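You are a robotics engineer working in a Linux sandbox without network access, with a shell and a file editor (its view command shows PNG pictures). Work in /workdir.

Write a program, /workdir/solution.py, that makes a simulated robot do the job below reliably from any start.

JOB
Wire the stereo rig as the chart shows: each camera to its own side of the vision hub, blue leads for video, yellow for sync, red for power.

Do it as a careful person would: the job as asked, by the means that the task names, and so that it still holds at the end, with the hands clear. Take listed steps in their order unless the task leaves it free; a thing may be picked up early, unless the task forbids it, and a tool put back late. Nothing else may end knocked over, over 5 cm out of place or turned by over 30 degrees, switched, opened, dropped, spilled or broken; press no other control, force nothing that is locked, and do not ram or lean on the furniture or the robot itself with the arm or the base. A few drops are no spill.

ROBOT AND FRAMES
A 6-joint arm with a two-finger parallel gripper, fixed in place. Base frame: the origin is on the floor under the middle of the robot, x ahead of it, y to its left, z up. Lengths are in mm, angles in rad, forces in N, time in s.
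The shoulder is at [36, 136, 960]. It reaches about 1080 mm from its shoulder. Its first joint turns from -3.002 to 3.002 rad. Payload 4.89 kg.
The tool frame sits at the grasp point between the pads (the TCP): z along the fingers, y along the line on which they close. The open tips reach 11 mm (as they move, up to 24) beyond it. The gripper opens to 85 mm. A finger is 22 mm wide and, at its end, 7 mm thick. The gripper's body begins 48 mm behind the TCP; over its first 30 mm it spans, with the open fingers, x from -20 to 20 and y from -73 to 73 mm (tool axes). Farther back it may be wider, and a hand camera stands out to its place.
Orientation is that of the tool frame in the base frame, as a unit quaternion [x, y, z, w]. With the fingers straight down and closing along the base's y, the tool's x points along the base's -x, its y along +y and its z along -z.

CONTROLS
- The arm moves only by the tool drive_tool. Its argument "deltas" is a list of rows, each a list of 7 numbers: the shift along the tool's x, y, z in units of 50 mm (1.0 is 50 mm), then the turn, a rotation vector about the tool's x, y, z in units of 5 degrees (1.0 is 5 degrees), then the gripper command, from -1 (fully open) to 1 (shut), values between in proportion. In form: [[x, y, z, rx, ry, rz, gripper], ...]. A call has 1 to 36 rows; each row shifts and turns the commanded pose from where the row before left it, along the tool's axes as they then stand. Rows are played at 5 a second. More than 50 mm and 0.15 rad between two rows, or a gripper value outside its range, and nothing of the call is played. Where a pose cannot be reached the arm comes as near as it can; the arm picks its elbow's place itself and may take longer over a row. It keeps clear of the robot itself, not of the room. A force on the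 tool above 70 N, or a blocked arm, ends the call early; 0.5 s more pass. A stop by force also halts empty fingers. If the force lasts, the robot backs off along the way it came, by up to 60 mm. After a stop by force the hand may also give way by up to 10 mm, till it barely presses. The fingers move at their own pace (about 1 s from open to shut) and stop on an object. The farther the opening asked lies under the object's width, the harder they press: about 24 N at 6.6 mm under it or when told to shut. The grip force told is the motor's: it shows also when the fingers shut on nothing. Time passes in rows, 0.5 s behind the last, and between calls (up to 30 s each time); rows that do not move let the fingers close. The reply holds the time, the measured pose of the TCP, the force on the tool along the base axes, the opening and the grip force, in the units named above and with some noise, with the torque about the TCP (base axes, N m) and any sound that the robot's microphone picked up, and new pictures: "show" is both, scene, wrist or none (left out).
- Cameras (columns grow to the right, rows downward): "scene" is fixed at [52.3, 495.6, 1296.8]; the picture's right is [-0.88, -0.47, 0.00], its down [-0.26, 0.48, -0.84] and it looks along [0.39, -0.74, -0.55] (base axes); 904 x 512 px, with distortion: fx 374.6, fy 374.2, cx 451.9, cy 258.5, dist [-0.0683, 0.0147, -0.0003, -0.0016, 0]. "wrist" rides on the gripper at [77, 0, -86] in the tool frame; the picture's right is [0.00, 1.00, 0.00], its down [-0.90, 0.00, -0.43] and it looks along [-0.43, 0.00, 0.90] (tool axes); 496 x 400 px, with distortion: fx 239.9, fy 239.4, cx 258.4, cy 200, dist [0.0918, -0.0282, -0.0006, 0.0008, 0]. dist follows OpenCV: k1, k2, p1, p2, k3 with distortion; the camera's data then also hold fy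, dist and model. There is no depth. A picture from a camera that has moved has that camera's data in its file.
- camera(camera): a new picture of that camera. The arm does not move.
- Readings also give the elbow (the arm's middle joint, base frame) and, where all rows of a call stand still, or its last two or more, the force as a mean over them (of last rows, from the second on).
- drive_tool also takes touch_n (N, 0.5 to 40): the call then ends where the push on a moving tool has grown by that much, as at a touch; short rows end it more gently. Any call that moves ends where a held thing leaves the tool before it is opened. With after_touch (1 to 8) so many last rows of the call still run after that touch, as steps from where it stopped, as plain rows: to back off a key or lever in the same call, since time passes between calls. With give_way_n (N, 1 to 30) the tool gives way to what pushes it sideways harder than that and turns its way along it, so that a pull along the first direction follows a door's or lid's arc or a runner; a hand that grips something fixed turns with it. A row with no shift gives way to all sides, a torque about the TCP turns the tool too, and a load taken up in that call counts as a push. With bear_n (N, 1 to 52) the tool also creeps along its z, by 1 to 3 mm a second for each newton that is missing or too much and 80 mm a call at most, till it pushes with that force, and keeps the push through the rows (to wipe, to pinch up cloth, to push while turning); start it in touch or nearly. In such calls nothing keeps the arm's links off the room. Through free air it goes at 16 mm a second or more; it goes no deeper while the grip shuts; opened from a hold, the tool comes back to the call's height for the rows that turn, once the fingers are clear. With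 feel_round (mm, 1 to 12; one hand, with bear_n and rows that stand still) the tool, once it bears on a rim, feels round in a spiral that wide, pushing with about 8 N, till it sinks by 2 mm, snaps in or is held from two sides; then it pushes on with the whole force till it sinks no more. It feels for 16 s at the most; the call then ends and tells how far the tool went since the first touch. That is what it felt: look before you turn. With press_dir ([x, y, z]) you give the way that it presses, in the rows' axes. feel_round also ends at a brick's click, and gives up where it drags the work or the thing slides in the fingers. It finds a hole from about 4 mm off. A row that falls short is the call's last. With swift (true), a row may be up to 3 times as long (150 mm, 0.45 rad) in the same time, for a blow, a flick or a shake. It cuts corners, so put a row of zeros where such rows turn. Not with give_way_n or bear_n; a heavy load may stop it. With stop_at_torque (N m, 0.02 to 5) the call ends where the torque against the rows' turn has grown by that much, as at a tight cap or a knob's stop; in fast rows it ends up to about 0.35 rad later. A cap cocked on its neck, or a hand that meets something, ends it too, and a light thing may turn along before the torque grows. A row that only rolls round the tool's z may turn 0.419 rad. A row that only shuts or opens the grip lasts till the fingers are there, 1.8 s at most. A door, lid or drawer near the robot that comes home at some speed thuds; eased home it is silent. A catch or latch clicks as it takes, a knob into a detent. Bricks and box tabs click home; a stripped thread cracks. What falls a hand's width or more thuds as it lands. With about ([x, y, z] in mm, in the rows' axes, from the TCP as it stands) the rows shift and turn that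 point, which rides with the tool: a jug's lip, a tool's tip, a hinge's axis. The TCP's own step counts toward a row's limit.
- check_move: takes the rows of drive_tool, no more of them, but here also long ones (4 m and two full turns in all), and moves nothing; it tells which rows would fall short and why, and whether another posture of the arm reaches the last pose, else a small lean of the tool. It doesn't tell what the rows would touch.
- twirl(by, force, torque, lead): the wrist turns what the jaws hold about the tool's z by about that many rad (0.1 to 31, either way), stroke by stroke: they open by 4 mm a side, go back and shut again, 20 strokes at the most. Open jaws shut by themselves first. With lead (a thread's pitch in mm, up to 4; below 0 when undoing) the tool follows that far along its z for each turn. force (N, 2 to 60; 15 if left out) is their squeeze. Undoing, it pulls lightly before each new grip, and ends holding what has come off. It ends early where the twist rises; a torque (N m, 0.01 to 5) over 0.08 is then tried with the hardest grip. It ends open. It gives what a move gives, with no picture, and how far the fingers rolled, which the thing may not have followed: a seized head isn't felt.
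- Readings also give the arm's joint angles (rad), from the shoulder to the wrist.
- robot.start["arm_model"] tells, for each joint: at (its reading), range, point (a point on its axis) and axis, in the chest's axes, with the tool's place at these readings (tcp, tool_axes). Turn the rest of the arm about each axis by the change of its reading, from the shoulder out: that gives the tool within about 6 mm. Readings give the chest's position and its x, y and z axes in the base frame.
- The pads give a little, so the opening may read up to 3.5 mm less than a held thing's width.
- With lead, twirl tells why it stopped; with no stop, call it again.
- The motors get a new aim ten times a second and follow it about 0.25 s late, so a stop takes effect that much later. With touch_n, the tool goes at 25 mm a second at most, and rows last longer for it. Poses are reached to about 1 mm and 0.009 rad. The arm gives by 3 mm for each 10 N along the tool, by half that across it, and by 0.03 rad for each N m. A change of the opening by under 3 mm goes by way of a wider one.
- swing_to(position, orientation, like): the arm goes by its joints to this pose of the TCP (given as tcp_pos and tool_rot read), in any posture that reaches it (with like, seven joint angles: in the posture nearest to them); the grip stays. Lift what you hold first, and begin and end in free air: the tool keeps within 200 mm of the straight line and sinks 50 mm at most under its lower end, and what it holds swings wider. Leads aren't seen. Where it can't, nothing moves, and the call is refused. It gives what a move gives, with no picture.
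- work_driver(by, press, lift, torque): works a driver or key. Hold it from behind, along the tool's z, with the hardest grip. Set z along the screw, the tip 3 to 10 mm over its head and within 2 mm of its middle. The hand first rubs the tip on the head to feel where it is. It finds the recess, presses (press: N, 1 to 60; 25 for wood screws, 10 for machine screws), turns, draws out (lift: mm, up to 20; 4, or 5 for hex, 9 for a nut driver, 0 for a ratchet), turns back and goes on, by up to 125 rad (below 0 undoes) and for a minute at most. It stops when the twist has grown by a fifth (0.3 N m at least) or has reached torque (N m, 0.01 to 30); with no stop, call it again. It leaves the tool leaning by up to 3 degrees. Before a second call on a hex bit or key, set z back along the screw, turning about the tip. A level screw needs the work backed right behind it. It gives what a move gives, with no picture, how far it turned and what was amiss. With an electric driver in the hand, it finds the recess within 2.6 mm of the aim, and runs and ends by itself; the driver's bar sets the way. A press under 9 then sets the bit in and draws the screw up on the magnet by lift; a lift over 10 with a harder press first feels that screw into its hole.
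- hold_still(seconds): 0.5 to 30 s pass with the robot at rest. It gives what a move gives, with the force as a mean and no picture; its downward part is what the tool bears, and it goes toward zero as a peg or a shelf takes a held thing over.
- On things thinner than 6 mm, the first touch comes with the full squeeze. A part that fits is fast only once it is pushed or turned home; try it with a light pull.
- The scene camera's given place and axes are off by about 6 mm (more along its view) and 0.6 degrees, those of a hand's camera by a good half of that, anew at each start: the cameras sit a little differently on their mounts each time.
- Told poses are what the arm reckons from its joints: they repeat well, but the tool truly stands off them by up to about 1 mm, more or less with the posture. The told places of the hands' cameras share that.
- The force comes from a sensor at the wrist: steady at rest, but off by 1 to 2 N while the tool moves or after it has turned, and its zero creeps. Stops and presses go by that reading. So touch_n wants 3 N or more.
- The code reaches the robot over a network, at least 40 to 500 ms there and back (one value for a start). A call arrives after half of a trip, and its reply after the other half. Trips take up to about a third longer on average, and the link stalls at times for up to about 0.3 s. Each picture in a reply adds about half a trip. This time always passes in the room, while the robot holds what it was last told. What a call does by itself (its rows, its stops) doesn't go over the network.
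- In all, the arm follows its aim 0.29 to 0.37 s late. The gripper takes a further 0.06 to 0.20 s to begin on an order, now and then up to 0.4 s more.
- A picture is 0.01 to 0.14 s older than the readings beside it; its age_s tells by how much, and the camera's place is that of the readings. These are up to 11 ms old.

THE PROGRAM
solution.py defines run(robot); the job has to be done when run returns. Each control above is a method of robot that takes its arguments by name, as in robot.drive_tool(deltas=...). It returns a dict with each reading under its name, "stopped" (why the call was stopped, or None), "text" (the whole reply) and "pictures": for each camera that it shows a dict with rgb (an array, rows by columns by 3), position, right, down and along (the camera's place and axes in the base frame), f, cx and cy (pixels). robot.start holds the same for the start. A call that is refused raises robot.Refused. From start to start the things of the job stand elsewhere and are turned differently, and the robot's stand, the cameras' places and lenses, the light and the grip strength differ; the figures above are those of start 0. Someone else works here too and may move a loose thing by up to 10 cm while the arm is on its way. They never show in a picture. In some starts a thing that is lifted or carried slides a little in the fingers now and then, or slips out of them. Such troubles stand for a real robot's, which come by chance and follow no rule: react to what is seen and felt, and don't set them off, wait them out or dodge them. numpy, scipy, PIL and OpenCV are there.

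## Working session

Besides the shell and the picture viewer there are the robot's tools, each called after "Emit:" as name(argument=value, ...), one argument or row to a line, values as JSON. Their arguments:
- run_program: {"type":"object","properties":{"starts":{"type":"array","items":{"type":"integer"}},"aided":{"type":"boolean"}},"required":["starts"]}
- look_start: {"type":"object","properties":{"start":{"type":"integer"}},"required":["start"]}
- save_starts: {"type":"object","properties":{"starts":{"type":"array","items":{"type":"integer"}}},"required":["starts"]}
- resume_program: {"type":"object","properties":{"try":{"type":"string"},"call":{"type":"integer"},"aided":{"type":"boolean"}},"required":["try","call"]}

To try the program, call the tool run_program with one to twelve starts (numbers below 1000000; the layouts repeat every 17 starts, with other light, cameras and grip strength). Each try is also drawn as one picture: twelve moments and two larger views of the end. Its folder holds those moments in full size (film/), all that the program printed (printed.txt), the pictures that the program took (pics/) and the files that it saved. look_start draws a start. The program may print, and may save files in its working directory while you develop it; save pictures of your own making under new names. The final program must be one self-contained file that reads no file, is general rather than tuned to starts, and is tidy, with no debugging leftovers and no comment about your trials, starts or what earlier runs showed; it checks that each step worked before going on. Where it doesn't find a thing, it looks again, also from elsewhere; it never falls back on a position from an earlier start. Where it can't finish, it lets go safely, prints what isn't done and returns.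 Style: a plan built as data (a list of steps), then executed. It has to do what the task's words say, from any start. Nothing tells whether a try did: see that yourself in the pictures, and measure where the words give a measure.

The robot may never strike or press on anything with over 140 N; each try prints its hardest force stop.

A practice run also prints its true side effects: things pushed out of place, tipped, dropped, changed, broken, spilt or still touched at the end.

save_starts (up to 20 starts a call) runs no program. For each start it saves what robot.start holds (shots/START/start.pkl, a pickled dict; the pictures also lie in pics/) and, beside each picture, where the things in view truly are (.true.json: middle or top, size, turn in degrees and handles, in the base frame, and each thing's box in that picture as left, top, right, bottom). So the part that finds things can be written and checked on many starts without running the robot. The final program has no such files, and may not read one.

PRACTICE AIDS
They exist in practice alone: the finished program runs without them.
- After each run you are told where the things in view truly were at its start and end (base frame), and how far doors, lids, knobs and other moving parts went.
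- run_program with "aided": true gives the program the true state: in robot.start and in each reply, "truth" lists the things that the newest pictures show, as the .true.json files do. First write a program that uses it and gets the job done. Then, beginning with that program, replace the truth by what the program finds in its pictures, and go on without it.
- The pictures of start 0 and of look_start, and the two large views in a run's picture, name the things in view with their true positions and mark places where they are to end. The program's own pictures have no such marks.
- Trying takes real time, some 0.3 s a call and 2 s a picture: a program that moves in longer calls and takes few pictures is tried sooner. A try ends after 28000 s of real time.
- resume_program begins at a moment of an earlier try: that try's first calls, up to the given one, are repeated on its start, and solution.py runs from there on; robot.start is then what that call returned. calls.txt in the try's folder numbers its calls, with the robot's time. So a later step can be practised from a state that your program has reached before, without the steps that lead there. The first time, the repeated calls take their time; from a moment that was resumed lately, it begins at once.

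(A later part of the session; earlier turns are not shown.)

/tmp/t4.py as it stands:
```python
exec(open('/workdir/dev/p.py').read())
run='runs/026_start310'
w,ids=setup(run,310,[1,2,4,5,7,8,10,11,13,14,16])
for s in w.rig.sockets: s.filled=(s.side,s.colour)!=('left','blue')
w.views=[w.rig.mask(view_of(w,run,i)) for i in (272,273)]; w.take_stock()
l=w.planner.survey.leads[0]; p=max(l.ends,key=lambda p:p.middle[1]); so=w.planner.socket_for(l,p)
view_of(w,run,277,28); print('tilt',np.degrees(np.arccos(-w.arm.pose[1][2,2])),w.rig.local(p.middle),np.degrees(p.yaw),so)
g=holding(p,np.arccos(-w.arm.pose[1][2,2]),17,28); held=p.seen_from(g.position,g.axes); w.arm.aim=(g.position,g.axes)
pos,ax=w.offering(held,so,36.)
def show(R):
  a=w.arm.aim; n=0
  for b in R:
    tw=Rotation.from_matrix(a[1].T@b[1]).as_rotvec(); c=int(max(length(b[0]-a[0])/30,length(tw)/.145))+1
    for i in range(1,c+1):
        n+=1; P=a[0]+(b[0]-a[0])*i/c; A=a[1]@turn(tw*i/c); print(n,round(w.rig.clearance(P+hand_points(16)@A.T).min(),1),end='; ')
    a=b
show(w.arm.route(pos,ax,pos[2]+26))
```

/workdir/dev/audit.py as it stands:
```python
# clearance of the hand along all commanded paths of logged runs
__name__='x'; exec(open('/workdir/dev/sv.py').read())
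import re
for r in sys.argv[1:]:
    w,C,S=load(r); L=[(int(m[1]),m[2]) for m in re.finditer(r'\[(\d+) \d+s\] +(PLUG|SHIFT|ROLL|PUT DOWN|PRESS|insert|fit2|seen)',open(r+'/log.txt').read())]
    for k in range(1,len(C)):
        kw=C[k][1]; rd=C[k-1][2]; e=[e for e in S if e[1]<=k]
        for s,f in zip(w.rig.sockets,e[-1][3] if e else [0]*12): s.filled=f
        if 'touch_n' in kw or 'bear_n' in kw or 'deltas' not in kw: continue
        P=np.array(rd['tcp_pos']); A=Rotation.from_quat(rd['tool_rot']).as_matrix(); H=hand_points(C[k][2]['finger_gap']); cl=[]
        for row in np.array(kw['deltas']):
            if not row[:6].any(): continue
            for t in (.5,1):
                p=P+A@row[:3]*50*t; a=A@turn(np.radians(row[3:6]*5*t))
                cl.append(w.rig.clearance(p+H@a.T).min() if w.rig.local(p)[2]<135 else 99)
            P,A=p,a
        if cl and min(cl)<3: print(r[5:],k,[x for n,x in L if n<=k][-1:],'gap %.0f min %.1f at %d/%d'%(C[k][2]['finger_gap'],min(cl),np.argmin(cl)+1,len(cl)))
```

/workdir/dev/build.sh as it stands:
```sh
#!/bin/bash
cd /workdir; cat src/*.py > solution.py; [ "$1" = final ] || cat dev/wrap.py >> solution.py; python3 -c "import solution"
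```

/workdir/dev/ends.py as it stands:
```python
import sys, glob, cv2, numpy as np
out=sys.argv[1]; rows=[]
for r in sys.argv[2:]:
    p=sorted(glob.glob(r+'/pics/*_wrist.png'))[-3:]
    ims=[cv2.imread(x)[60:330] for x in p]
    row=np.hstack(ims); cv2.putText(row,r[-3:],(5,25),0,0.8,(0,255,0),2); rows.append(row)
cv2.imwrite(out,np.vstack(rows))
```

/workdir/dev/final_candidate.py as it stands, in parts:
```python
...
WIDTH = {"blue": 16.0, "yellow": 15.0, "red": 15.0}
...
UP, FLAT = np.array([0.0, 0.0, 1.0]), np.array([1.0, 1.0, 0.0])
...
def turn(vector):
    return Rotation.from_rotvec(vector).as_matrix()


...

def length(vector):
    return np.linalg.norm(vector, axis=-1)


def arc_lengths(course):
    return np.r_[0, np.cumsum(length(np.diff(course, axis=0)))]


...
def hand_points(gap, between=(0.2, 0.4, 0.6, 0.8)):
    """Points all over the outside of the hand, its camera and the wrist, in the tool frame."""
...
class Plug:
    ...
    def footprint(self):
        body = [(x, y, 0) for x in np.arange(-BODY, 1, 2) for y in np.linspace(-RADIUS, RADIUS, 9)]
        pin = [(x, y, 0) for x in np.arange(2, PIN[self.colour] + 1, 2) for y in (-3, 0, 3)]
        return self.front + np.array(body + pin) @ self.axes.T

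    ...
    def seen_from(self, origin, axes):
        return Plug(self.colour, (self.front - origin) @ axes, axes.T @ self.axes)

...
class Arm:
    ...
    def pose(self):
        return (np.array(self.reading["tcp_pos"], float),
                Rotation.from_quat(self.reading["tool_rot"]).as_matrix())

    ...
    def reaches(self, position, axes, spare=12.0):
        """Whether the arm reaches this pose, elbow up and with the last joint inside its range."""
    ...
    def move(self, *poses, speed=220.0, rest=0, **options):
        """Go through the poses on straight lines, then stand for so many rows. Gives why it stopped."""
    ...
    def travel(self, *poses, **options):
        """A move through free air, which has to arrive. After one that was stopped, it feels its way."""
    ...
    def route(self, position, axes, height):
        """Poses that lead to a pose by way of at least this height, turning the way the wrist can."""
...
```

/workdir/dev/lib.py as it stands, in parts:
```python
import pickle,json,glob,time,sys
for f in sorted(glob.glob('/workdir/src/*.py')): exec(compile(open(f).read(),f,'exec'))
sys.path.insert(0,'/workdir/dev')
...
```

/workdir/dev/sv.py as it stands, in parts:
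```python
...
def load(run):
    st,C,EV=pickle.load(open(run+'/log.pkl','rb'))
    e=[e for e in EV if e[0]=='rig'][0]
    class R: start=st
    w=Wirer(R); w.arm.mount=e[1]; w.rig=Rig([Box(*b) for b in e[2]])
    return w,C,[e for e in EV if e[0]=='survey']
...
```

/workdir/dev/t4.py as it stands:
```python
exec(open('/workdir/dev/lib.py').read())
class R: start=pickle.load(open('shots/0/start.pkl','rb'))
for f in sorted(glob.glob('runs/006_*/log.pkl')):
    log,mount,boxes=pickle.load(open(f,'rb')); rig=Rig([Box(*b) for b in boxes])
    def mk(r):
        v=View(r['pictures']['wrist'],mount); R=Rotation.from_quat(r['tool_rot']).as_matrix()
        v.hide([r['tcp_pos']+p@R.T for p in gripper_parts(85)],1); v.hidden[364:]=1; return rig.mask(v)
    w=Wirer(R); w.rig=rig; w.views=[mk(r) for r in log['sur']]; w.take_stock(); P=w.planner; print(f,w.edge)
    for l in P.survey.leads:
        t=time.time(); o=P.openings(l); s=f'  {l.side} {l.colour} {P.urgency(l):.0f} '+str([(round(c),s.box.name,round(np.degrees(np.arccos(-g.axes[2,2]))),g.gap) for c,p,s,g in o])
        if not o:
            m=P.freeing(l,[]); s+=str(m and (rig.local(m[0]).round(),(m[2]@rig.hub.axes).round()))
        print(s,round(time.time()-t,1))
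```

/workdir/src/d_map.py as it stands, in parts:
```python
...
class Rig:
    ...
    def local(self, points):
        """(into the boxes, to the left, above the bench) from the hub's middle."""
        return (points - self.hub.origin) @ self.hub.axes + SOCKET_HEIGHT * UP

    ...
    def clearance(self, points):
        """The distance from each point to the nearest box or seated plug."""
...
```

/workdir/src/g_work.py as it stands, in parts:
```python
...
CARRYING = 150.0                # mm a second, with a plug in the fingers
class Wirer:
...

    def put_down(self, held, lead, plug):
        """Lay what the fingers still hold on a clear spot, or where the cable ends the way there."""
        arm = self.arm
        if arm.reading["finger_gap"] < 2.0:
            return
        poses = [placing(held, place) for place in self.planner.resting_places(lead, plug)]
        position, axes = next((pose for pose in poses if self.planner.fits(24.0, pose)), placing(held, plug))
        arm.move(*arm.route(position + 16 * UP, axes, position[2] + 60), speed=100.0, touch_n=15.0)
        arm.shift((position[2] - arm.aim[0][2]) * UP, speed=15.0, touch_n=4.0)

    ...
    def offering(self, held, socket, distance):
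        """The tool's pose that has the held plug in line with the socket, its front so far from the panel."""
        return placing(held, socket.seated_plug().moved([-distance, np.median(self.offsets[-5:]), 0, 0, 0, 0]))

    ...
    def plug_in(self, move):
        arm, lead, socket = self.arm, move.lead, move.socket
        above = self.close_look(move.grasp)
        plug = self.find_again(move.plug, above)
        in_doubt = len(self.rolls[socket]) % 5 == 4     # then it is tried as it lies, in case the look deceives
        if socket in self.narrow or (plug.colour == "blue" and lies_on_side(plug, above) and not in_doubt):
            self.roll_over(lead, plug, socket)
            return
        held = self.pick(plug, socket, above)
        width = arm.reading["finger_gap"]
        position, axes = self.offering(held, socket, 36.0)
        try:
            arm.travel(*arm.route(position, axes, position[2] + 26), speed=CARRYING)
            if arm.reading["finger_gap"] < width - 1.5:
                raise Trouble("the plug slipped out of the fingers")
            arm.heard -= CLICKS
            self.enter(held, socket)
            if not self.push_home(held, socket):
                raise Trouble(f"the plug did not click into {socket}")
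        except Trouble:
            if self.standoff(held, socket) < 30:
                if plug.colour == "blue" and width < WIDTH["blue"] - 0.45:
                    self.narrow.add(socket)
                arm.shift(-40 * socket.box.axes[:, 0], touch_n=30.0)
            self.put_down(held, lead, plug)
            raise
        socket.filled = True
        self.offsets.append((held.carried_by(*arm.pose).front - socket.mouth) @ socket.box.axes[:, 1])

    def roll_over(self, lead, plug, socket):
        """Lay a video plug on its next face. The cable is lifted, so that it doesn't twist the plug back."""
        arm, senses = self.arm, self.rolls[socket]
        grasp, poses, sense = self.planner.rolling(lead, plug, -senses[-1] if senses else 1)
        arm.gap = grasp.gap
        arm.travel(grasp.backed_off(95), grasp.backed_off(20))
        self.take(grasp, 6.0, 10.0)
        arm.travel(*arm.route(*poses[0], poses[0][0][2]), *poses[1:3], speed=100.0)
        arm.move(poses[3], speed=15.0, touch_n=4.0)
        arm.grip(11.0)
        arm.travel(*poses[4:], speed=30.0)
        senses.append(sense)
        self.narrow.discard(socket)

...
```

```bash
cd /workdir && rm -rf dev/old5 && cp -r src dev/old5 && python - <<'E'
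def sub(f,a,b):
    s=open(f).read(); assert s.count(a)==1,(f,a,s.count(a)); open(f,'w').write(s.replace(a,b))
import glob
f=[f for f in glob.glob('src/*.py') if 'def arc_lengths' in open(f).read()][0]
sub(f,'''def length(vector):
''','''def poses_between(start, goal):
    """Poses all along the straight way from one pose to another."""
    shift, twist = goal[0] - start[0], Rotation.from_matrix(start[1].T @ goal[1]).as_rotvec()
    return [(start[0] + part * shift, start[1] @ turn(part * twist)) for part in np.linspace(0, 1, 30)]


def length(vector):
''')
sub('src/g_work.py','''    def put_down(self, held, lead, plug):
''','''    def passage(self, held, pose, height):
        """A route for the hand and its plug at this height or, if that comes too near the rig, above the rig."""
        points = np.vstack([hand_points(WIDTH[held.colour]), held.footprint()])
        low = self.arm.route(*pose, height)
        way = [step for leg in zip([self.arm.aim] + low, low) for step in poses_between(*leg)]
        tight = any(self.rig.clearance(position + points @ axes.T).min() < 5.0
                    for position, axes in way if position[2] > height - 1)
        return self.arm.route(*pose, self.safe_height) if tight else low

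    def put_down(self, held, lead, plug):
''')
sub('src/g_work.py','''            arm.travel(*arm.route(position, axes, position[2] + 26), speed=CARRYING)
''','''            arm.travel(*self.passage(held, (position, axes), position[2] + 26), speed=CARRYING)
''')
sub('src/g_work.py','''        arm.travel(*arm.route(*poses[0], poses[0][0][2]), *poses[1:3], speed=100.0)
''','''        arm.travel(*self.passage(plug.seen_from(*arm.pose), poses[0], poses[0][0][2]), *poses[1:3], speed=100.0)
''')
sub('src/g_work.py','''        arm.move(*arm.route(position + 16 * UP, axes, position[2] + 60), speed=100.0, touch_n=15.0)
''','''        arm.move(*self.passage(held, (position + 16 * UP, axes), position[2] + 60), speed=100.0, touch_n=15.0)
''')
E
cat >> /tmp/t4.py <<'E'
print(); t=time.time(); R=w.passage(held,(pos,ax),pos[2]+26); print(time.time()-t); show(R)
E
python /tmp/t4.py; cat > dev/t29.py <<'E'
# how often passage() goes over the rig, and the least clearance on either route
__name__='x'; exec(open('/workdir/dev/sv.py').read())
import re
n=0
for r in sys.argv[1:]:
    w,C,S=load(r); EV=pickle.load(open(r+'/log.pkl','rb'))[2]; T=open(r+'/log.txt').read()
    M=[(int(m[1]),m[2]) for m in re.finditer(r'\[(\d+) \d+s\] PLUG .*-> (.* socket)',T)]
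    for e in [e for e in EV if e[0]=='pick']:
        k=e[1]; held=Plug(*e[2:]); so=[s for s in w.rig.sockets if str(s)==[x for c,x in M if c<=k][-1]][0]
        for s,f in zip(w.rig.sockets,[x for x in S if x[1]<=k][-1][3]): s.filled=f
        w.arm.reading=C[k][2]; w.arm.aim=w.arm.pose; pose=w.offering(held,so,36.); n+=1
        R=w.passage(held,pose,pose[0][2]+26)
        if R[0][0][2]>pose[0][2]+30:
            P=np.vstack([hand_points(16),held.footprint()])
            f=lambda R:min(w.rig.clearance(p+P@a.T).min() for leg in zip([w.arm.aim]+R,R) for p,a in poses_between(*leg))
            print(r[5:],k,w.rig.local(w.arm.aim[0])[:2].round(),'low %.1f high %.1f'%(f(w.arm.route(*pose,pose[0][2]+26)),f(R)),all(w.arm.reaches(*p,4) for p in R))
print(n)
E
echo; python dev/t29.py runs/020_* runs/021_* runs/022_* runs/025_*
```

```text
tilt 12.23168746687638 [  7.47551794 345.11699099   7.5       ] 75.23873952316121 the left camera's blue socket
1 16.5; 2 28.4; 3 15.9; 4 2.5; 5 -0.1; 6 -1.9; 7 4.6; 8 11.4; 9 12.4; 10 12.8; 11 14.9; 12 22.3; 13 12.1; 
Traceback (most recent call last):
  File "<stdin>", line 5, in <module>
  File "<stdin>", line 2, in sub
AssertionError: ('src/b_shapes.py', 'def length(vector):\n', 0)
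Traceback (most recent call last):
  File "/tmp/t4.py", line 18, in <module>
    print(); t=time.time(); R=w.passage(held,(pos,ax),pos[2]+26); print(time.time()-t); show(R)
                              ^^^^^^^^^
AttributeError: 'Wirer' object has no attribute 'passage'
Traceback (most recent call last):
  File "/workdir/dev/t29.py", line 12, in <module>
    R=w.passage(held,pose,pose[0][2]+26)
      ^^^^^^^^^
AttributeError: 'Wirer' object has no attribute 'passage'
```

```bash
cd /workdir && diff -r src dev/old5 && python - <<'E'
def sub(f,a,b):
    s=open(f).read(); assert s.count(a)==1,(f,a,s.count(a)); open(f,'w').write(s.replace(a,b))
import glob
f=[f for f in glob.glob('src/*.py') if 'def length(' in open(f).read()][0]
sub(f,'''def length(vector):
''','''def poses_between(start, goal):
    """Poses all along the straight way from one pose to another."""
    shift, twist = goal[0] - start[0], Rotation.from_matrix(start[1].T @ goal[1]).as_rotvec()
    return [(start[0] + part * shift, start[1] @ turn(part * twist)) for part in np.linspace(0, 1, 30)]


def length(vector):
''')
sub('src/g_work.py','''    def put_down(self, held, lead, plug):
''','''    def passage(self, held, pose, height):
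        """A route for the hand and its plug at this height or, if that comes too near the rig, above the rig."""
        points = np.vstack([hand_points(WIDTH[held.colour]), held.footprint()])
        low = self.arm.route(*pose, height)
        way = [step for leg in zip([self.arm.aim] + low, low) for step in poses_between(*leg)]
        tight = any(self.rig.clearance(position + points @ axes.T).min() < 5.0
                    for position, axes in way if position[2] > height - 1)
        return self.arm.route(*pose, self.safe_height) if tight else low

    def put_down(self, held, lead, plug):
''')
sub('src/g_work.py','''            arm.travel(*arm.route(position, axes, position[2] + 26), speed=CARRYING)
''','''            arm.travel(*self.passage(held, (position, axes), position[2] + 26), speed=CARRYING)
''')
sub('src/g_work.py','''        arm.travel(*arm.route(*poses[0], poses[0][0][2]), *poses[1:3], speed=100.0)
''','''        arm.travel(*self.passage(plug.seen_from(*arm.pose), poses[0], poses[0][0][2]), *poses[1:3], speed=100.0)
''')
sub('src/g_work.py','''        arm.move(*arm.route(position + 16 * UP, axes, position[2] + 60), speed=100.0, touch_n=15.0)
''','''        arm.move(*self.passage(held, (position + 16 * UP, axes), position[2] + 60), speed=100.0, touch_n=15.0)
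''')
E
python /tmp/t4.py; echo; python dev/t29.py runs/020_* runs/021_* runs/022_* runs/025_* | tail -40
```

```text
tilt 12.23168746687638 [  7.47551794 345.11699099   7.5       ] 75.23873952316121 the left camera's blue socket
1 16.5; 2 28.4; 3 15.9; 4 2.5; 5 -0.1; 6 -1.9; 7 4.6; 8 11.4; 9 12.4; 10 12.8; 11 14.9; 12 22.3; 13 12.1; 
0.012051582336425781
1 15.8; 2 20.9; 3 34.8; 4 41.5; 5 29.0; 6 21.0; 7 20.8; 8 23.2; 9 25.2; 10 27.3; 11 31.0; 12 36.1; 13 42.1; 14 49.0; 15 34.6; 16 18.5; 17 12.1; 
025_start215 178 [-35.  37.] low 3.9 high 3.9 True
424
```

```bash
cd /workdir && dev/build.sh final && awk 'length>120' solution.py | wc -l && cp solution.py dev/final_027.py
```

```text
0
```

Emit:
run_program(
  starts=[310,312,313,314,315,316,318,321,323,327,328,344],
  aided=false,
)

```text
start 310: the program ran to its end; ended at 675 s after 252 calls; force stops 0; side effects: none; picture: runs/028_start310/film.png
truly, at the start (base frame, mm): yellow sync lead middle [637.0, 294.0, 744.0]; yellow sync plug middle [637.0, 124.0, 748.0], turned 177.0 degrees; yellow sync plug middle [640.0, 462.0, 747.0], turned -2.0 degrees; red power lead middle [650.0, 217.0, 744.0]; red power plug middle [640.0, 50.0, 747.0], turned 178.0 degrees; red power plug middle [665.0, 382.0, 747.0], turned -3.0 degrees; blue video lead middle [761.0, 209.0, 743.0]; blue video plug middle [746.0, 40.0, 747.0], turned 172.0 degrees; blue video plug middle [794.0, 377.0, 747.0], turned -8.0 degrees; blue video lead middle [712.0, -236.0, 743.0]; blue video plug middle [726.0, -66.0, 747.0], turned -5.0 degrees; blue video plug middle [697.0, -405.0, 747.0], turned 175.0 degrees; yellow sync lead middle [637.0, -217.0, 743.0]; yellow sync plug middle [633.0, -47.0, 747.0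], turned 1.0 degrees; yellow sync plug middle [641.0, -388.0, 747.0], turned -179.0 degrees; red power lead middle [762.0, -301.0, 743.0]
truly, at the end (base frame, mm): yellow sync lead middle [687.0, 153.0, 763.0]; yellow sync plug middle [768.0, 55.0, 780.0], turned -90.0 degrees; yellow sync plug middle [768.0, 235.0, 780.0], turned -90.0 degrees; red power lead middle [701.0, 143.0, 767.0]; red power plug middle [766.0, 20.0, 780.0], turned -90.0 degrees; red power plug middle [766.0, 270.0, 780.0], turned -89.0 degrees; blue video lead middle [673.0, 152.0, 762.0]; blue video plug middle [768.0, 90.0, 780.0], turned -90.0 degrees; blue video plug middle [767.0, 200.0, 780.0], turned -90.0 degrees; blue video lead middle [674.0, -136.0, 764.0]; blue video plug middle [767.0, -90.0, 780.0], turned -90.0 degrees; blue video plug middle [768.0, -200.0, 780.0], turned -90.0 degrees; yellow sync lead middle [684.0, -140.0, 763.0]; yellow sync plug middle [768.0, -55.0, 780.0], turned -90.0 degrees; yellow sync plug middle [768.0, -235.0, 780.0], turned -90.0 degrees; red power lead middle [698.0, -148.0, 764.0]
All six leads are plugged in.

start 312: the program ran to its end; ended at 447 s after 206 calls; force stops 0; side effects: none; picture: runs/028_start312/film.png
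truly, at the start (base frame, mm): yellow sync lead middle [280.0, 592.0, 743.0]; yellow sync plug middle [399.0, 470.0, 747.0], turned -136.0 degrees; yellow sync plug middle [161.0, 714.0, 747.0], turned 44.0 degrees; red power lead middle [315.0, 738.0, 744.0]; red power plug middle [421.0, 609.0, 748.0], turned -138.0 degrees; red power plug middle [212.0, 869.0, 747.0], turned 39.0 degrees; blue video lead middle [361.0, 693.0, 745.0]; blue video plug middle [496.0, 592.0, 747.0], turned -125.0 degrees; blue video plug middle [224.0, 791.0, 748.0], turned 58.0 degrees; blue video lead middle [597.0, 307.0, 743.0]; blue video plug middle [483.0, 433.0, 747.0], turned 42.0 degrees; blue video plug middle [711.0, 181.0, 747.0], turned -138.0 degrees; yellow sync lead middle [589.0, 397.0, 743.0]; yellow sync plug middle [460.0, 508.0, 747.0], turned 49.0 degrees; yellow sync plug middle [719.0, 286.0, 747.0], turned -131.0 degrees; red power lead middle [749.0, 408.0, 743.0]
truly, at the end (base frame, mm): yellow sync lead middle [414.0, 621.0, 768.0]; yellow sync plug middle [540.0, 617.0, 780.0], turned -45.0 degrees; yellow sync plug middle [412.0, 745.0, 780.0], turned -45.0 degrees; red power lead middle [428.0, 634.0, 769.0]; red power plug middle [562.0, 591.0, 780.0], turned -47.0 degrees; red power plug middle [386.0, 768.0, 780.0], turned -45.0 degrees; blue video lead middle [406.0, 618.0, 761.0]; blue video plug middle [514.0, 642.0, 780.0], turned -45.0 degrees; blue video plug middle [437.0, 720.0, 780.0], turned -45.0 degrees; blue video lead middle [608.0, 416.0, 765.0]; blue video plug middle [642.0, 514.0, 779.0], turned -45.0 degrees; blue video plug middle [719.0, 437.0, 780.0], turned -45.0 degrees; yellow sync lead middle [618.0, 419.0, 765.0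]; yellow sync plug middle [617.0, 539.0, 780.0], turned -45.0 degrees; yellow sync plug middle [745.0, 412.0, 780.0], turned -45.0 degrees; red power lead middle [636.0, 429.0, 766.0]
All six leads are plugged in.

start 313: the program ran to its end; ended at 553 s after 249 calls; force stops 0; side effects: none; picture: runs/028_start313/film.png
truly, at the start (base frame, mm): yellow sync lead middle [683.0, 275.0, 748.0]; yellow sync plug middle [715.0, 106.0, 747.0], turned -174.0 degrees; yellow sync plug middle [676.0, 442.0, 747.0], turned 8.0 degrees; red power lead middle [684.0, 212.0, 744.0]; red power plug middle [662.0, 46.0, 747.0], turned 179.0 degrees; red power plug middle [721.0, 375.0, 747.0], turned -14.0 degrees; blue video lead middle [709.0, 195.0, 743.0]; blue video plug middle [734.0, 29.0, 747.0], turned -172.0 degrees; blue video plug middle [681.0, 360.0, 747.0], turned 10.0 degrees; blue video lead middle [683.0, -245.0, 743.0]; blue video plug middle [682.0, -75.0, 747.0], turned 0.0 degrees; blue video plug middle [684.0, -415.0, 747.0], turned -180.0 degrees; yellow sync lead middle [743.0, -254.0, 743.0]; yellow sync plug middle [753.0, -84.0, 747.0], turned -3.0 degrees; yellow sync plug middle [733.0, -424.0, 747.0], turned 177.0 degrees; red power lead middle [865.0, -208.0, 743.0]
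truly, at the end (base frame, mm): yellow sync lead middle [779.0, 138.0, 769.0]; yellow sync plug middle [868.0, 55.0, 780.0], turned -90.0 degrees; yellow sync plug middle [868.0, 235.0, 780.0], turned -90.0 degrees; red power lead middle [802.0, 145.0, 768.0]; red power plug middle [866.0, 20.0, 780.0], turned -91.0 degrees; red power plug middle [866.0, 270.0, 780.0], turned -90.0 degrees; blue video lead middle [773.0, 147.0, 762.0]; blue video plug middle [868.0, 90.0, 780.0], turned -90.0 degrees; blue video plug middle [868.0, 200.0, 780.0], turned -90.0 degrees; blue video lead middle [774.0, -136.0, 765.0]; blue video plug middle [868.0, -90.0, 780.0], turned -90.0 degrees; blue video plug middle [868.0, -200.0, 780.0], turned -90.0 degrees; yellow sync lead middle [783.0, -141.0, 765.0]; yellow sync plug middle [868.0, -55.0, 780.0], turned -90.0 degrees; yellow sync plug middle [868.0, -235.0, 780.0], turned -90.0 degrees; red power lead middle [804.0, -148.0, 766.0]
Setback (connect the left camera's yellow lead): seen from close by, the plug is not clear.
All six leads are plugged in.

start 314: the program ran to its end; ended at 501 s after 203 calls; force stops 0; side effects: none; picture: runs/028_start314/film.png
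truly, at the start (base frame, mm): yellow sync lead middle [521.0, 120.0, 743.0]; yellow sync plug middle [517.0, -51.0, 747.0], turned 179.0 degrees; yellow sync plug middle [526.0, 290.0, 747.0], turned -1.0 degrees; red power lead middle [580.0, 219.0, 743.0]; red power plug middle [597.0, 52.0, 747.0], turned -174.0 degrees; red power plug middle [563.0, 387.0, 747.0], turned 6.0 degrees; blue video lead middle [640.0, 199.0, 743.0]; blue video plug middle [654.0, 30.0, 747.0], turned -175.0 degrees; blue video plug middle [624.0, 368.0, 747.0], turned 5.0 degrees; blue video lead middle [577.0, -301.0, 743.0]; blue video plug middle [527.0, -138.0, 747.0], turned 17.0 degrees; blue video plug middle [627.0, -463.0, 747.0], turned -163.0 degrees; yellow sync lead middle [652.0, -215.0, 743.0]; yellow sync plug middle [609.0, -50.0, 747.0], turned 15.0 degrees; yellow sync plug middle [696.0, -380.0, 747.0], turned -165.0 degrees; red power lead middle [716.0, -239.0, 747.0]
truly, at the end (base frame, mm): yellow sync lead middle [632.0, 98.0, 768.0]; yellow sync plug middle [718.0, 5.0, 780.0], turned -90.0 degrees; yellow sync plug middle [718.0, 185.0, 780.0], turned -90.0 degrees; red power lead middle [652.0, 95.0, 767.0]; red power plug middle [716.0, -30.0, 780.0], turned -90.0 degrees; red power plug middle [716.0, 220.0, 780.0], turned -90.0 degrees; blue video lead middle [623.0, 97.0, 762.0]; blue video plug middle [717.0, 40.0, 780.0], turned -90.0 degrees; blue video plug middle [717.0, 150.0, 780.0], turned -90.0 degrees; blue video lead middle [624.0, -186.0, 765.0]; blue video plug middle [718.0, -140.0, 780.0], turned -90.0 degrees; blue video plug middle [718.0, -250.0, 780.0], turned -90.0 degrees; yellow sync lead middle [633.0, -191.0, 765.0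]; yellow sync plug middle [718.0, -105.0, 780.0], turned -90.0 degrees; yellow sync plug middle [718.0, -285.0, 780.0], turned -90.0 degrees; red power lead middle [658.0, -200.0, 766.0]
All six leads are plugged in.

start 315: the program ran to its end; ended at 584 s after 242 calls; force stops 0; side effects: none; picture: runs/028_start315/film.png
truly, at the start (base frame, mm): yellow sync lead middle [676.0, 389.0, 743.0]; yellow sync plug middle [656.0, 220.0, 747.0], turned 173.0 degrees; yellow sync plug middle [695.0, 559.0, 747.0], turned -7.0 degrees; red power lead middle [758.0, 385.0, 743.0]; red power plug middle [699.0, 227.0, 747.0], turned 160.0 degrees; red power plug middle [815.0, 543.0, 747.0], turned -20.0 degrees; blue video lead middle [843.0, 361.0, 744.0]; blue video plug middle [811.0, 193.0, 747.0], turned 164.0 degrees; blue video plug middle [908.0, 519.0, 747.0], turned -16.0 degrees; blue video lead middle [635.0, -21.0, 743.0]; blue video plug middle [617.0, 148.0, 747.0], turned 6.0 degrees; blue video plug middle [653.0, -190.0, 747.0], turned -174.0 degrees; yellow sync lead middle [801.0, -74.0, 743.0]; yellow sync plug middle [784.0, 95.0, 747.0], turned 6.0 degrees; yellow sync plug middle [818.0, -244.0, 747.0], turned -174.0 degrees; red power lead middle [777.0, -170.0, 743.0]
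truly, at the end (base frame, mm): yellow sync lead middle [733.0, 248.0, 765.0]; yellow sync plug middle [818.0, 155.0, 780.0], turned -90.0 degrees; yellow sync plug middle [818.0, 335.0, 780.0], turned -90.0 degrees; red power lead middle [753.0, 244.0, 767.0]; red power plug middle [816.0, 120.0, 780.0], turned -90.0 degrees; red power plug middle [815.0, 370.0, 780.0], turned -90.0 degrees; blue video lead middle [721.0, 243.0, 764.0]; blue video plug middle [817.0, 190.0, 780.0], turned -90.0 degrees; blue video plug middle [817.0, 301.0, 780.0], turned -90.0 degrees; blue video lead middle [724.0, -36.0, 765.0]; blue video plug middle [817.0, 10.0, 780.0], turned -90.0 degrees; blue video plug middle [817.0, -100.0, 780.0], turned -90.0 degrees; yellow sync lead middle [734.0, -42.0, 762.0]; yellow sync plug middle [818.0, 45.0, 780.0], turned -90.0 degrees; yellow sync plug middle [818.0, -135.0, 780.0], turned -90.0 degrees; red power lead middle [754.0, -45.0, 769.0]
All six leads are plugged in.

start 316: the program ran to its end; ended at 607 s after 233 calls; force stops 0; side effects: none; picture: runs/028_start316/film.png
truly, at the start (base frame, mm): yellow sync lead middle [645.0, 211.0, 743.0]; yellow sync plug middle [645.0, 40.0, 747.0], turned -180.0 degrees; yellow sync plug middle [644.0, 381.0, 747.0], turned 0.0 degrees; red power lead middle [703.0, 266.0, 743.0]; red power plug middle [690.0, 99.0, 747.0], turned 176.0 degrees; red power plug middle [714.0, 434.0, 747.0], turned -4.0 degrees; blue video lead middle [812.0, 259.0, 743.0]; blue video plug middle [817.0, 89.0, 747.0], turned -178.0 degrees; blue video plug middle [805.0, 429.0, 747.0], turned 2.0 degrees; blue video lead middle [686.0, -130.0, 743.0]; blue video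 plug middle [738.0, 31.0, 747.0], turned -18.0 degrees; blue video plug middle [633.0, -292.0, 747.0], turned 162.0 degrees; yellow sync lead middle [771.0, -124.0, 743.0]; yellow sync plug middle [782.0, 46.0, 747.0], turned 4.0 degrees; yellow sync plug middle [803.0, -294.0, 747.0], turned -176.0 degrees; red power lead middle [821.0, -291.0, 745.0]
truly, at the end (base frame, mm): yellow sync lead middle [732.0, 148.0, 768.0]; yellow sync plug middle [818.0, 55.0, 780.0], turned -90.0 degrees; yellow sync plug middle [818.0, 235.0, 780.0], turned -90.0 degrees; red power lead middle [753.0, 144.0, 767.0]; red power plug middle [816.0, 20.0, 780.0], turned -90.0 degrees; red power plug middle [816.0, 270.0, 780.0], turned -89.0 degrees; blue video lead middle [723.0, 147.0, 762.0]; blue video plug middle [818.0, 90.0, 780.0], turned -90.0 degrees; blue video plug middle [818.0, 200.0, 780.0], turned -90.0 degrees; blue video lead middle [724.0, -136.0, 764.0]; blue video plug middle [817.0, -90.0, 781.0], turned -90.0 degrees; blue video plug middle [817.0, -200.0, 780.0], turned -90.0 degrees; yellow sync lead middle [730.0, -147.0, 762.0]; yellow sync plug middle [818.0, -55.0, 780.0], turned -90.0 degrees; yellow sync plug middle [818.0, -235.0, 780.0], turned -90.0 degrees; red power lead middle [749.0, -147.0, 765.0]
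All six leads are plugged in.

start 318: the program ran to its end; ended at 556 s after 215 calls; force stops 0; side effects: none; picture: runs/028_start318/film.png
truly, at the start (base frame, mm): yellow sync lead middle [540.0, 201.0, 743.0]; yellow sync plug middle [522.0, 32.0, 747.0], turned 174.0 degrees; yellow sync plug middle [558.0, 371.0, 747.0], turned -6.0 degrees; red power lead middle [703.0, 309.0, 743.0]; red power plug middle [701.0, 141.0, 747.0], turned 179.0 degrees; red power plug middle [705.0, 477.0, 747.0], turned -1.0 degrees; blue video lead middle [662.0, 274.0, 743.0]; blue video plug middle [665.0, 104.0, 747.0], turned -179.0 degrees; blue video plug middle [658.0, 444.0, 747.0], turned 1.0 degrees; blue video lead middle [534.0, -258.0, 743.0]; blue video plug middle [539.0, -88.0, 747.0], turned -2.0 degrees; blue video plug middle [529.0, -428.0, 747.0], turned 178.0 degrees; yellow sync lead middle [683.0, -306.0, 743.0]; yellow sync plug middle [682.0, -135.0, 748.0], turned 1.0 degrees; red power lead middle [681.0, -181.0, 743.0]; red power plug middle [630.0, -20.0, 747.0], turned 18.0 degrees
truly, at the end (base frame, mm): yellow sync lead middle [631.0, 147.0, 772.0]; yellow sync plug middle [718.0, 55.0, 780.0], turned -90.0 degrees; yellow sync plug middle [718.0, 235.0, 780.0], turned -90.0 degrees; red power lead middle [651.0, 146.0, 772.0]; red power plug middle [716.0, 20.0, 780.0], turned -90.0 degrees; red power plug middle [716.0, 270.0, 780.0], turned -90.0 degrees; blue video lead middle [624.0, 137.0, 760.0]; blue video plug middle [717.0, 90.0, 780.0], turned -90.0 degrees; blue video plug middle [717.0, 200.0, 780.0], turned -90.0 degrees; blue video lead middle [624.0, -136.0, 766.0]; blue video plug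 middle [718.0, -90.0, 780.0], turned -90.0 degrees; blue video plug middle [717.0, -200.0, 780.0], turned -90.0 degrees; yellow sync lead middle [633.0, -141.0, 765.0]; yellow sync plug middle [718.0, -55.0, 780.0], turned -90.0 degrees; yellow sync plug middle [718.0, -235.0, 780.0], turned -90.0 degrees; red power lead middle [653.0, -145.0, 768.0]
Setback (connect the left camera's red lead): seen from close by, the plug is not clear.
All six leads are plugged in.

start 321: the program ran to its end; ended at 623 s after 251 calls; force stops 0; side effects: none; picture: runs/028_start321/film.png
truly, at the start (base frame, mm): yellow sync lead middle [676.0, 312.0, 743.0]; yellow sync plug middle [678.0, 142.0, 747.0], turned -179.0 degrees; yellow sync plug middle [674.0, 483.0, 747.0], turned 1.0 degrees; red power lead middle [846.0, 397.0, 743.0]; red power plug middle [847.0, 229.0, 747.0], turned -179.0 degrees; red power plug middle [844.0, 565.0, 747.0], turned 1.0 degrees; blue video lead middle [775.0, 350.0, 743.0]; blue video plug middle [800.0, 182.0, 747.0], turned -171.0 degrees; blue video plug middle [749.0, 518.0, 747.0], turned 9.0 degrees; blue video lead middle [816.0, -97.0, 743.0]; blue video plug middle [839.0, 72.0, 747.0], turned -4.0 degrees; blue video plug middle [816.0, -268.0, 747.0], turned 176.0 degrees; yellow sync lead middle [807.0, -13.0, 746.0]; yellow sync plug middle [867.0, 144.0, 747.0], turned -16.0 degrees; yellow sync plug middle [769.0, -182.0, 747.0], turned 163.0 degrees; red power lead middle [856.0, -194.0, 743.0]
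truly, at the end (base frame, mm): yellow sync lead middle [782.0, 248.0, 767.0]; yellow sync plug middle [868.0, 155.0, 780.0], turned -90.0 degrees; yellow sync plug middle [868.0, 335.0, 780.0], turned -90.0 degrees; red power lead middle [802.0, 245.0, 767.0]; red power plug middle [866.0, 120.0, 780.0], turned -90.0 degrees; red power plug middle [866.0, 370.0, 780.0], turned -90.0 degrees; blue video lead middle [773.0, 247.0, 762.0]; blue video plug middle [867.0, 190.0, 780.0], turned -90.0 degrees; blue video plug middle [867.0, 301.0, 780.0], turned -90.0 degrees; blue video lead middle [773.0, -35.0, 767.0]; blue video plug middle [867.0, 10.0, 780.0], turned -90.0 degrees; blue video plug middle [868.0, -100.0, 780.0], turned -90.0 degrees; yellow sync lead middle [783.0, -42.0, 764.0]; yellow sync plug middle [868.0, 45.0, 780.0], turned -90.0 degrees; yellow sync plug middle [868.0, -135.0, 780.0], turned -91.0 degrees; red power lead middle [798.0, -50.0, 767.0]
All six leads are plugged in.

start 323: the program ran to its end; ended at 598 s after 259 calls; force stops 0; side effects: none; picture: runs/028_start323/film.png
truly, at the start (base frame, mm): yellow sync lead middle [563.0, 327.0, 743.0]; yellow sync plug middle [559.0, 156.0, 747.0], turned 179.0 degrees; yellow sync plug middle [567.0, 497.0, 747.0], turned -1.0 degrees; red power lead middle [633.0, 286.0, 743.0]; red power plug middle [629.0, 118.0, 747.0], turned 179.0 degrees; red power plug middle [637.0, 455.0, 747.0], turned -1.0 degrees; blue video lead middle [698.0, 366.0, 743.0]; blue video plug middle [748.0, 204.0, 747.0], turned -163.0 degrees; blue video plug middle [647.0, 528.0, 747.0], turned 17.0 degrees; blue video lead middle [638.0, -195.0, 743.0]; blue video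 plug middle [608.0, -28.0, 747.0], turned 10.0 degrees; blue video plug middle [668.0, -363.0, 747.0], turned -170.0 degrees; yellow sync lead middle [755.0, -163.0, 743.0]; yellow sync plug middle [752.0, 8.0, 747.0], turned 1.0 degrees; yellow sync plug middle [758.0, -333.0, 747.0], turned -179.0 degrees; red power lead middle [735.0, -45.0, 743.0]
truly, at the end (base frame, mm): yellow sync lead middle [681.0, 248.0, 771.0]; yellow sync plug middle [768.0, 155.0, 780.0], turned -90.0 degrees; yellow sync plug middle [768.0, 335.0, 780.0], turned -90.0 degrees; red power lead middle [701.0, 244.0, 771.0]; red power plug middle [766.0, 120.0, 780.0], turned -90.0 degrees; red power plug middle [766.0, 370.0, 780.0], turned -90.0 degrees; blue video lead middle [674.0, 249.0, 760.0]; blue video plug middle [767.0, 190.0, 780.0], turned -90.0 degrees; blue video plug middle [767.0, 301.0, 780.0], turned -90.0 degrees; blue video lead middle [674.0, -36.0, 765.0]; blue video plug middle [768.0, 10.0, 780.0], turned -90.0 degrees; blue video plug middle [768.0, -100.0, 780.0], turned -90.0 degrees; yellow sync lead middle [684.0, -40.0, 764.0]; yellow sync plug middle [768.0, 45.0, 780.0], turned -90.0 degrees; yellow sync plug middle [768.0, -135.0, 780.0], turned -90.0 degrees; red power lead middle [704.0, -47.0, 767.0]
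All six leads are plugged in.

start 327: the program ran to its end; ended at 661 s after 245 calls; force stops 0; side effects: none; picture: runs/028_start327/film.png
truly, at the start (base frame, mm): yellow sync lead middle [637.0, 294.0, 744.0]; yellow sync plug middle [637.0, 124.0, 748.0], turned 177.0 degrees; yellow sync plug middle [640.0, 462.0, 747.0], turned -2.0 degrees; red power lead middle [650.0, 217.0, 744.0]; red power plug middle [640.0, 50.0, 747.0], turned 178.0 degrees; red power plug middle [665.0, 382.0, 747.0], turned -3.0 degrees; blue video lead middle [761.0, 209.0, 743.0]; blue video plug middle [746.0, 40.0, 747.0], turned 172.0 degrees; blue video plug middle [794.0, 377.0, 747.0], turned -8.0 degrees; blue video lead middle [712.0, -236.0, 743.0]; blue video plug middle [726.0, -66.0, 747.0], turned -5.0 degrees; blue video plug middle [697.0, -405.0, 747.0], turned 175.0 degrees; yellow sync lead middle [637.0, -217.0, 743.0]; yellow sync plug middle [633.0, -47.0, 747.0], turned 1.0 degrees; yellow sync plug middle [641.0, -388.0, 747.0], turned -179.0 degrees; red power lead middle [762.0, -301.0, 743.0]
truly, at the end (base frame, mm): yellow sync lead middle [687.0, 153.0, 763.0]; yellow sync plug middle [768.0, 55.0, 780.0], turned -90.0 degrees; yellow sync plug middle [768.0, 235.0, 780.0], turned -90.0 degrees; red power lead middle [701.0, 143.0, 767.0]; red power plug middle [766.0, 20.0, 780.0], turned -90.0 degrees; red power plug middle [766.0, 270.0, 780.0], turned -90.0 degrees; blue video lead middle [672.0, 150.0, 762.0]; blue video plug middle [768.0, 90.0, 780.0], turned -90.0 degrees; blue video plug middle [768.0, 200.0, 780.0], turned -90.0 degrees; blue video lead middle [675.0, -137.0, 760.0]; blue video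 plug middle [768.0, -90.0, 780.0], turned -90.0 degrees; blue video plug middle [767.0, -200.0, 779.0], turned -90.0 degrees; yellow sync lead middle [682.0, -141.0, 768.0]; yellow sync plug middle [768.0, -55.0, 780.0], turned -90.0 degrees; yellow sync plug middle [768.0, -235.0, 780.0], turned -90.0 degrees; red power lead middle [697.0, -148.0, 768.0]
All six leads are plugged in.

start 328: the program ran to its end; ended at 631 s after 240 calls; force stops 0; side effects: none; picture: runs/028_start328/film.png
truly, at the start (base frame, mm): yellow sync lead middle [210.0, 798.0, 743.0]; yellow sync plug middle [350.0, 700.0, 747.0], turned -125.0 degrees; yellow sync plug middle [70.0, 895.0, 747.0], turned 55.0 degrees; red power lead middle [218.0, 640.0, 743.0]; red power plug middle [356.0, 544.0, 747.0], turned -125.0 degrees; red power plug middle [80.0, 736.0, 747.0], turned 55.0 degrees; blue video lead middle [259.0, 764.0, 744.0]; blue video plug middle [345.0, 618.0, 747.0], turned -149.0 degrees; blue video plug middle [171.0, 910.0, 747.0], turned 31.0 degrees; blue video lead middle [555.0, 312.0, 743.0]; blue video plug middle [423.0, 418.0, 747.0], turned 51.0 degrees; blue video plug middle [688.0, 205.0, 747.0], turned -129.0 degrees; yellow sync lead middle [452.0, 426.0, 743.0]; yellow sync plug middle [305.0, 513.0, 747.0], turned 57.0 degrees; yellow sync plug middle [590.0, 326.0, 747.0], turned -123.0 degrees; red power lead middle [635.0, 456.0, 743.0]
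truly, at the end (base frame, mm): yellow sync lead middle [356.0, 670.0, 794.0]; yellow sync plug middle [433.0, 652.0, 780.0], turned -45.0 degrees; yellow sync plug middle [306.0, 780.0, 779.0], turned -46.0 degrees; red power lead middle [334.0, 679.0, 773.0]; red power plug middle [457.0, 626.0, 780.0], turned -45.0 degrees; red power plug middle [280.0, 803.0, 780.0], turned -44.0 degrees; blue video lead middle [307.0, 653.0, 775.0]; blue video plug middle [408.0, 677.0, 780.0], turned 135.0 degrees; blue video plug middle [330.0, 755.0, 780.0], turned 135.0 degrees; blue video lead middle [501.0, 451.0, 767.0]; blue video plug middle [535.0, 550.0, 780.0], turned -45.0 degrees; blue video plug middle [613.0, 472.0, 780.0], turned -45.0 degrees; yellow sync lead middle [512.0, 454.0, 766.0]; yellow sync plug middle [511.0, 575.0, 780.0], turned -45.0 degrees; yellow sync plug middle [638.0, 448.0, 780.0], turned -45.0 degrees; red power lead middle [530.0, 463.0, 767.0]
All six leads are plugged in.

start 344: the program ran to its end; ended at 576 s after 236 calls; force stops 0; side effects: none; picture: runs/028_start344/film.png
truly, at the start (base frame, mm): yellow sync lead middle [637.0, 294.0, 744.0]; yellow sync plug middle [637.0, 124.0, 748.0], turned 177.0 degrees; yellow sync plug middle [640.0, 462.0, 747.0], turned -2.0 degrees; red power lead middle [650.0, 217.0, 744.0]; red power plug middle [640.0, 50.0, 747.0], turned 178.0 degrees; red power plug middle [665.0, 382.0, 747.0], turned -3.0 degrees; blue video lead middle [761.0, 209.0, 743.0]; blue video plug middle [746.0, 40.0, 747.0], turned 172.0 degrees; blue video plug middle [794.0, 377.0, 747.0], turned -8.0 degrees; blue video lead middle [712.0, -236.0, 743.0]; blue video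 plug middle [726.0, -66.0, 747.0], turned -5.0 degrees; blue video plug middle [697.0, -405.0, 747.0], turned 175.0 degrees; yellow sync lead middle [637.0, -217.0, 743.0]; yellow sync plug middle [633.0, -47.0, 747.0], turned 1.0 degrees; yellow sync plug middle [641.0, -388.0, 747.0], turned -179.0 degrees; red power lead middle [762.0, -301.0, 743.0]
truly, at the end (base frame, mm): yellow sync lead middle [687.0, 152.0, 761.0]; yellow sync plug middle [768.0, 55.0, 780.0], turned -90.0 degrees; yellow sync plug middle [768.0, 235.0, 780.0], turned -90.0 degrees; red power lead middle [701.0, 143.0, 766.0]; red power plug middle [766.0, 20.0, 780.0], turned -91.0 degrees; red power plug middle [766.0, 270.0, 780.0], turned -90.0 degrees; blue video lead middle [674.0, 157.0, 764.0]; blue video plug middle [768.0, 90.0, 780.0], turned -90.0 degrees; blue video plug middle [767.0, 200.0, 780.0], turned -90.0 degrees; blue video lead middle [675.0, -136.0, 760.0]; blue video plug middle [767.0, -90.0, 779.0], turned -90.0 degrees; blue video plug middle [768.0, -200.0, 780.0], turned -90.0 degrees; yellow sync lead middle [682.0, -141.0, 770.0]; yellow sync plug middle [768.0, -55.0, 780.0], turned -90.0 degrees; yellow sync plug middle [768.0, -235.0, 780.0], turned -91.0 degrees; red power lead middle [696.0, -148.0, 770.0]
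Setback (connect the left camera's blue lead): seen from close by, the plug is not clear.
All six leads are plugged in.
```

```bash
cd /workdir; cmp solution.py runs/028_start344/solution.py && echo same; python dev/ends.py /tmp/a.png runs/028_start{310,312,313,314,315,316}; python dev/ends.py /tmp/b.png runs/028_start{318,321,323,327,328,344}; python -c "
import cv2,numpy as np; im=np.hstack([cv2.imread('/tmp/a.png'),cv2.imread('/tmp/b.png')]); cv2.imwrite('/tmp/e1.png',cv2.resize(im,None,fx=.64,fy=.64,interpolation=cv2.INTER_AREA))"
```

```text
same
```

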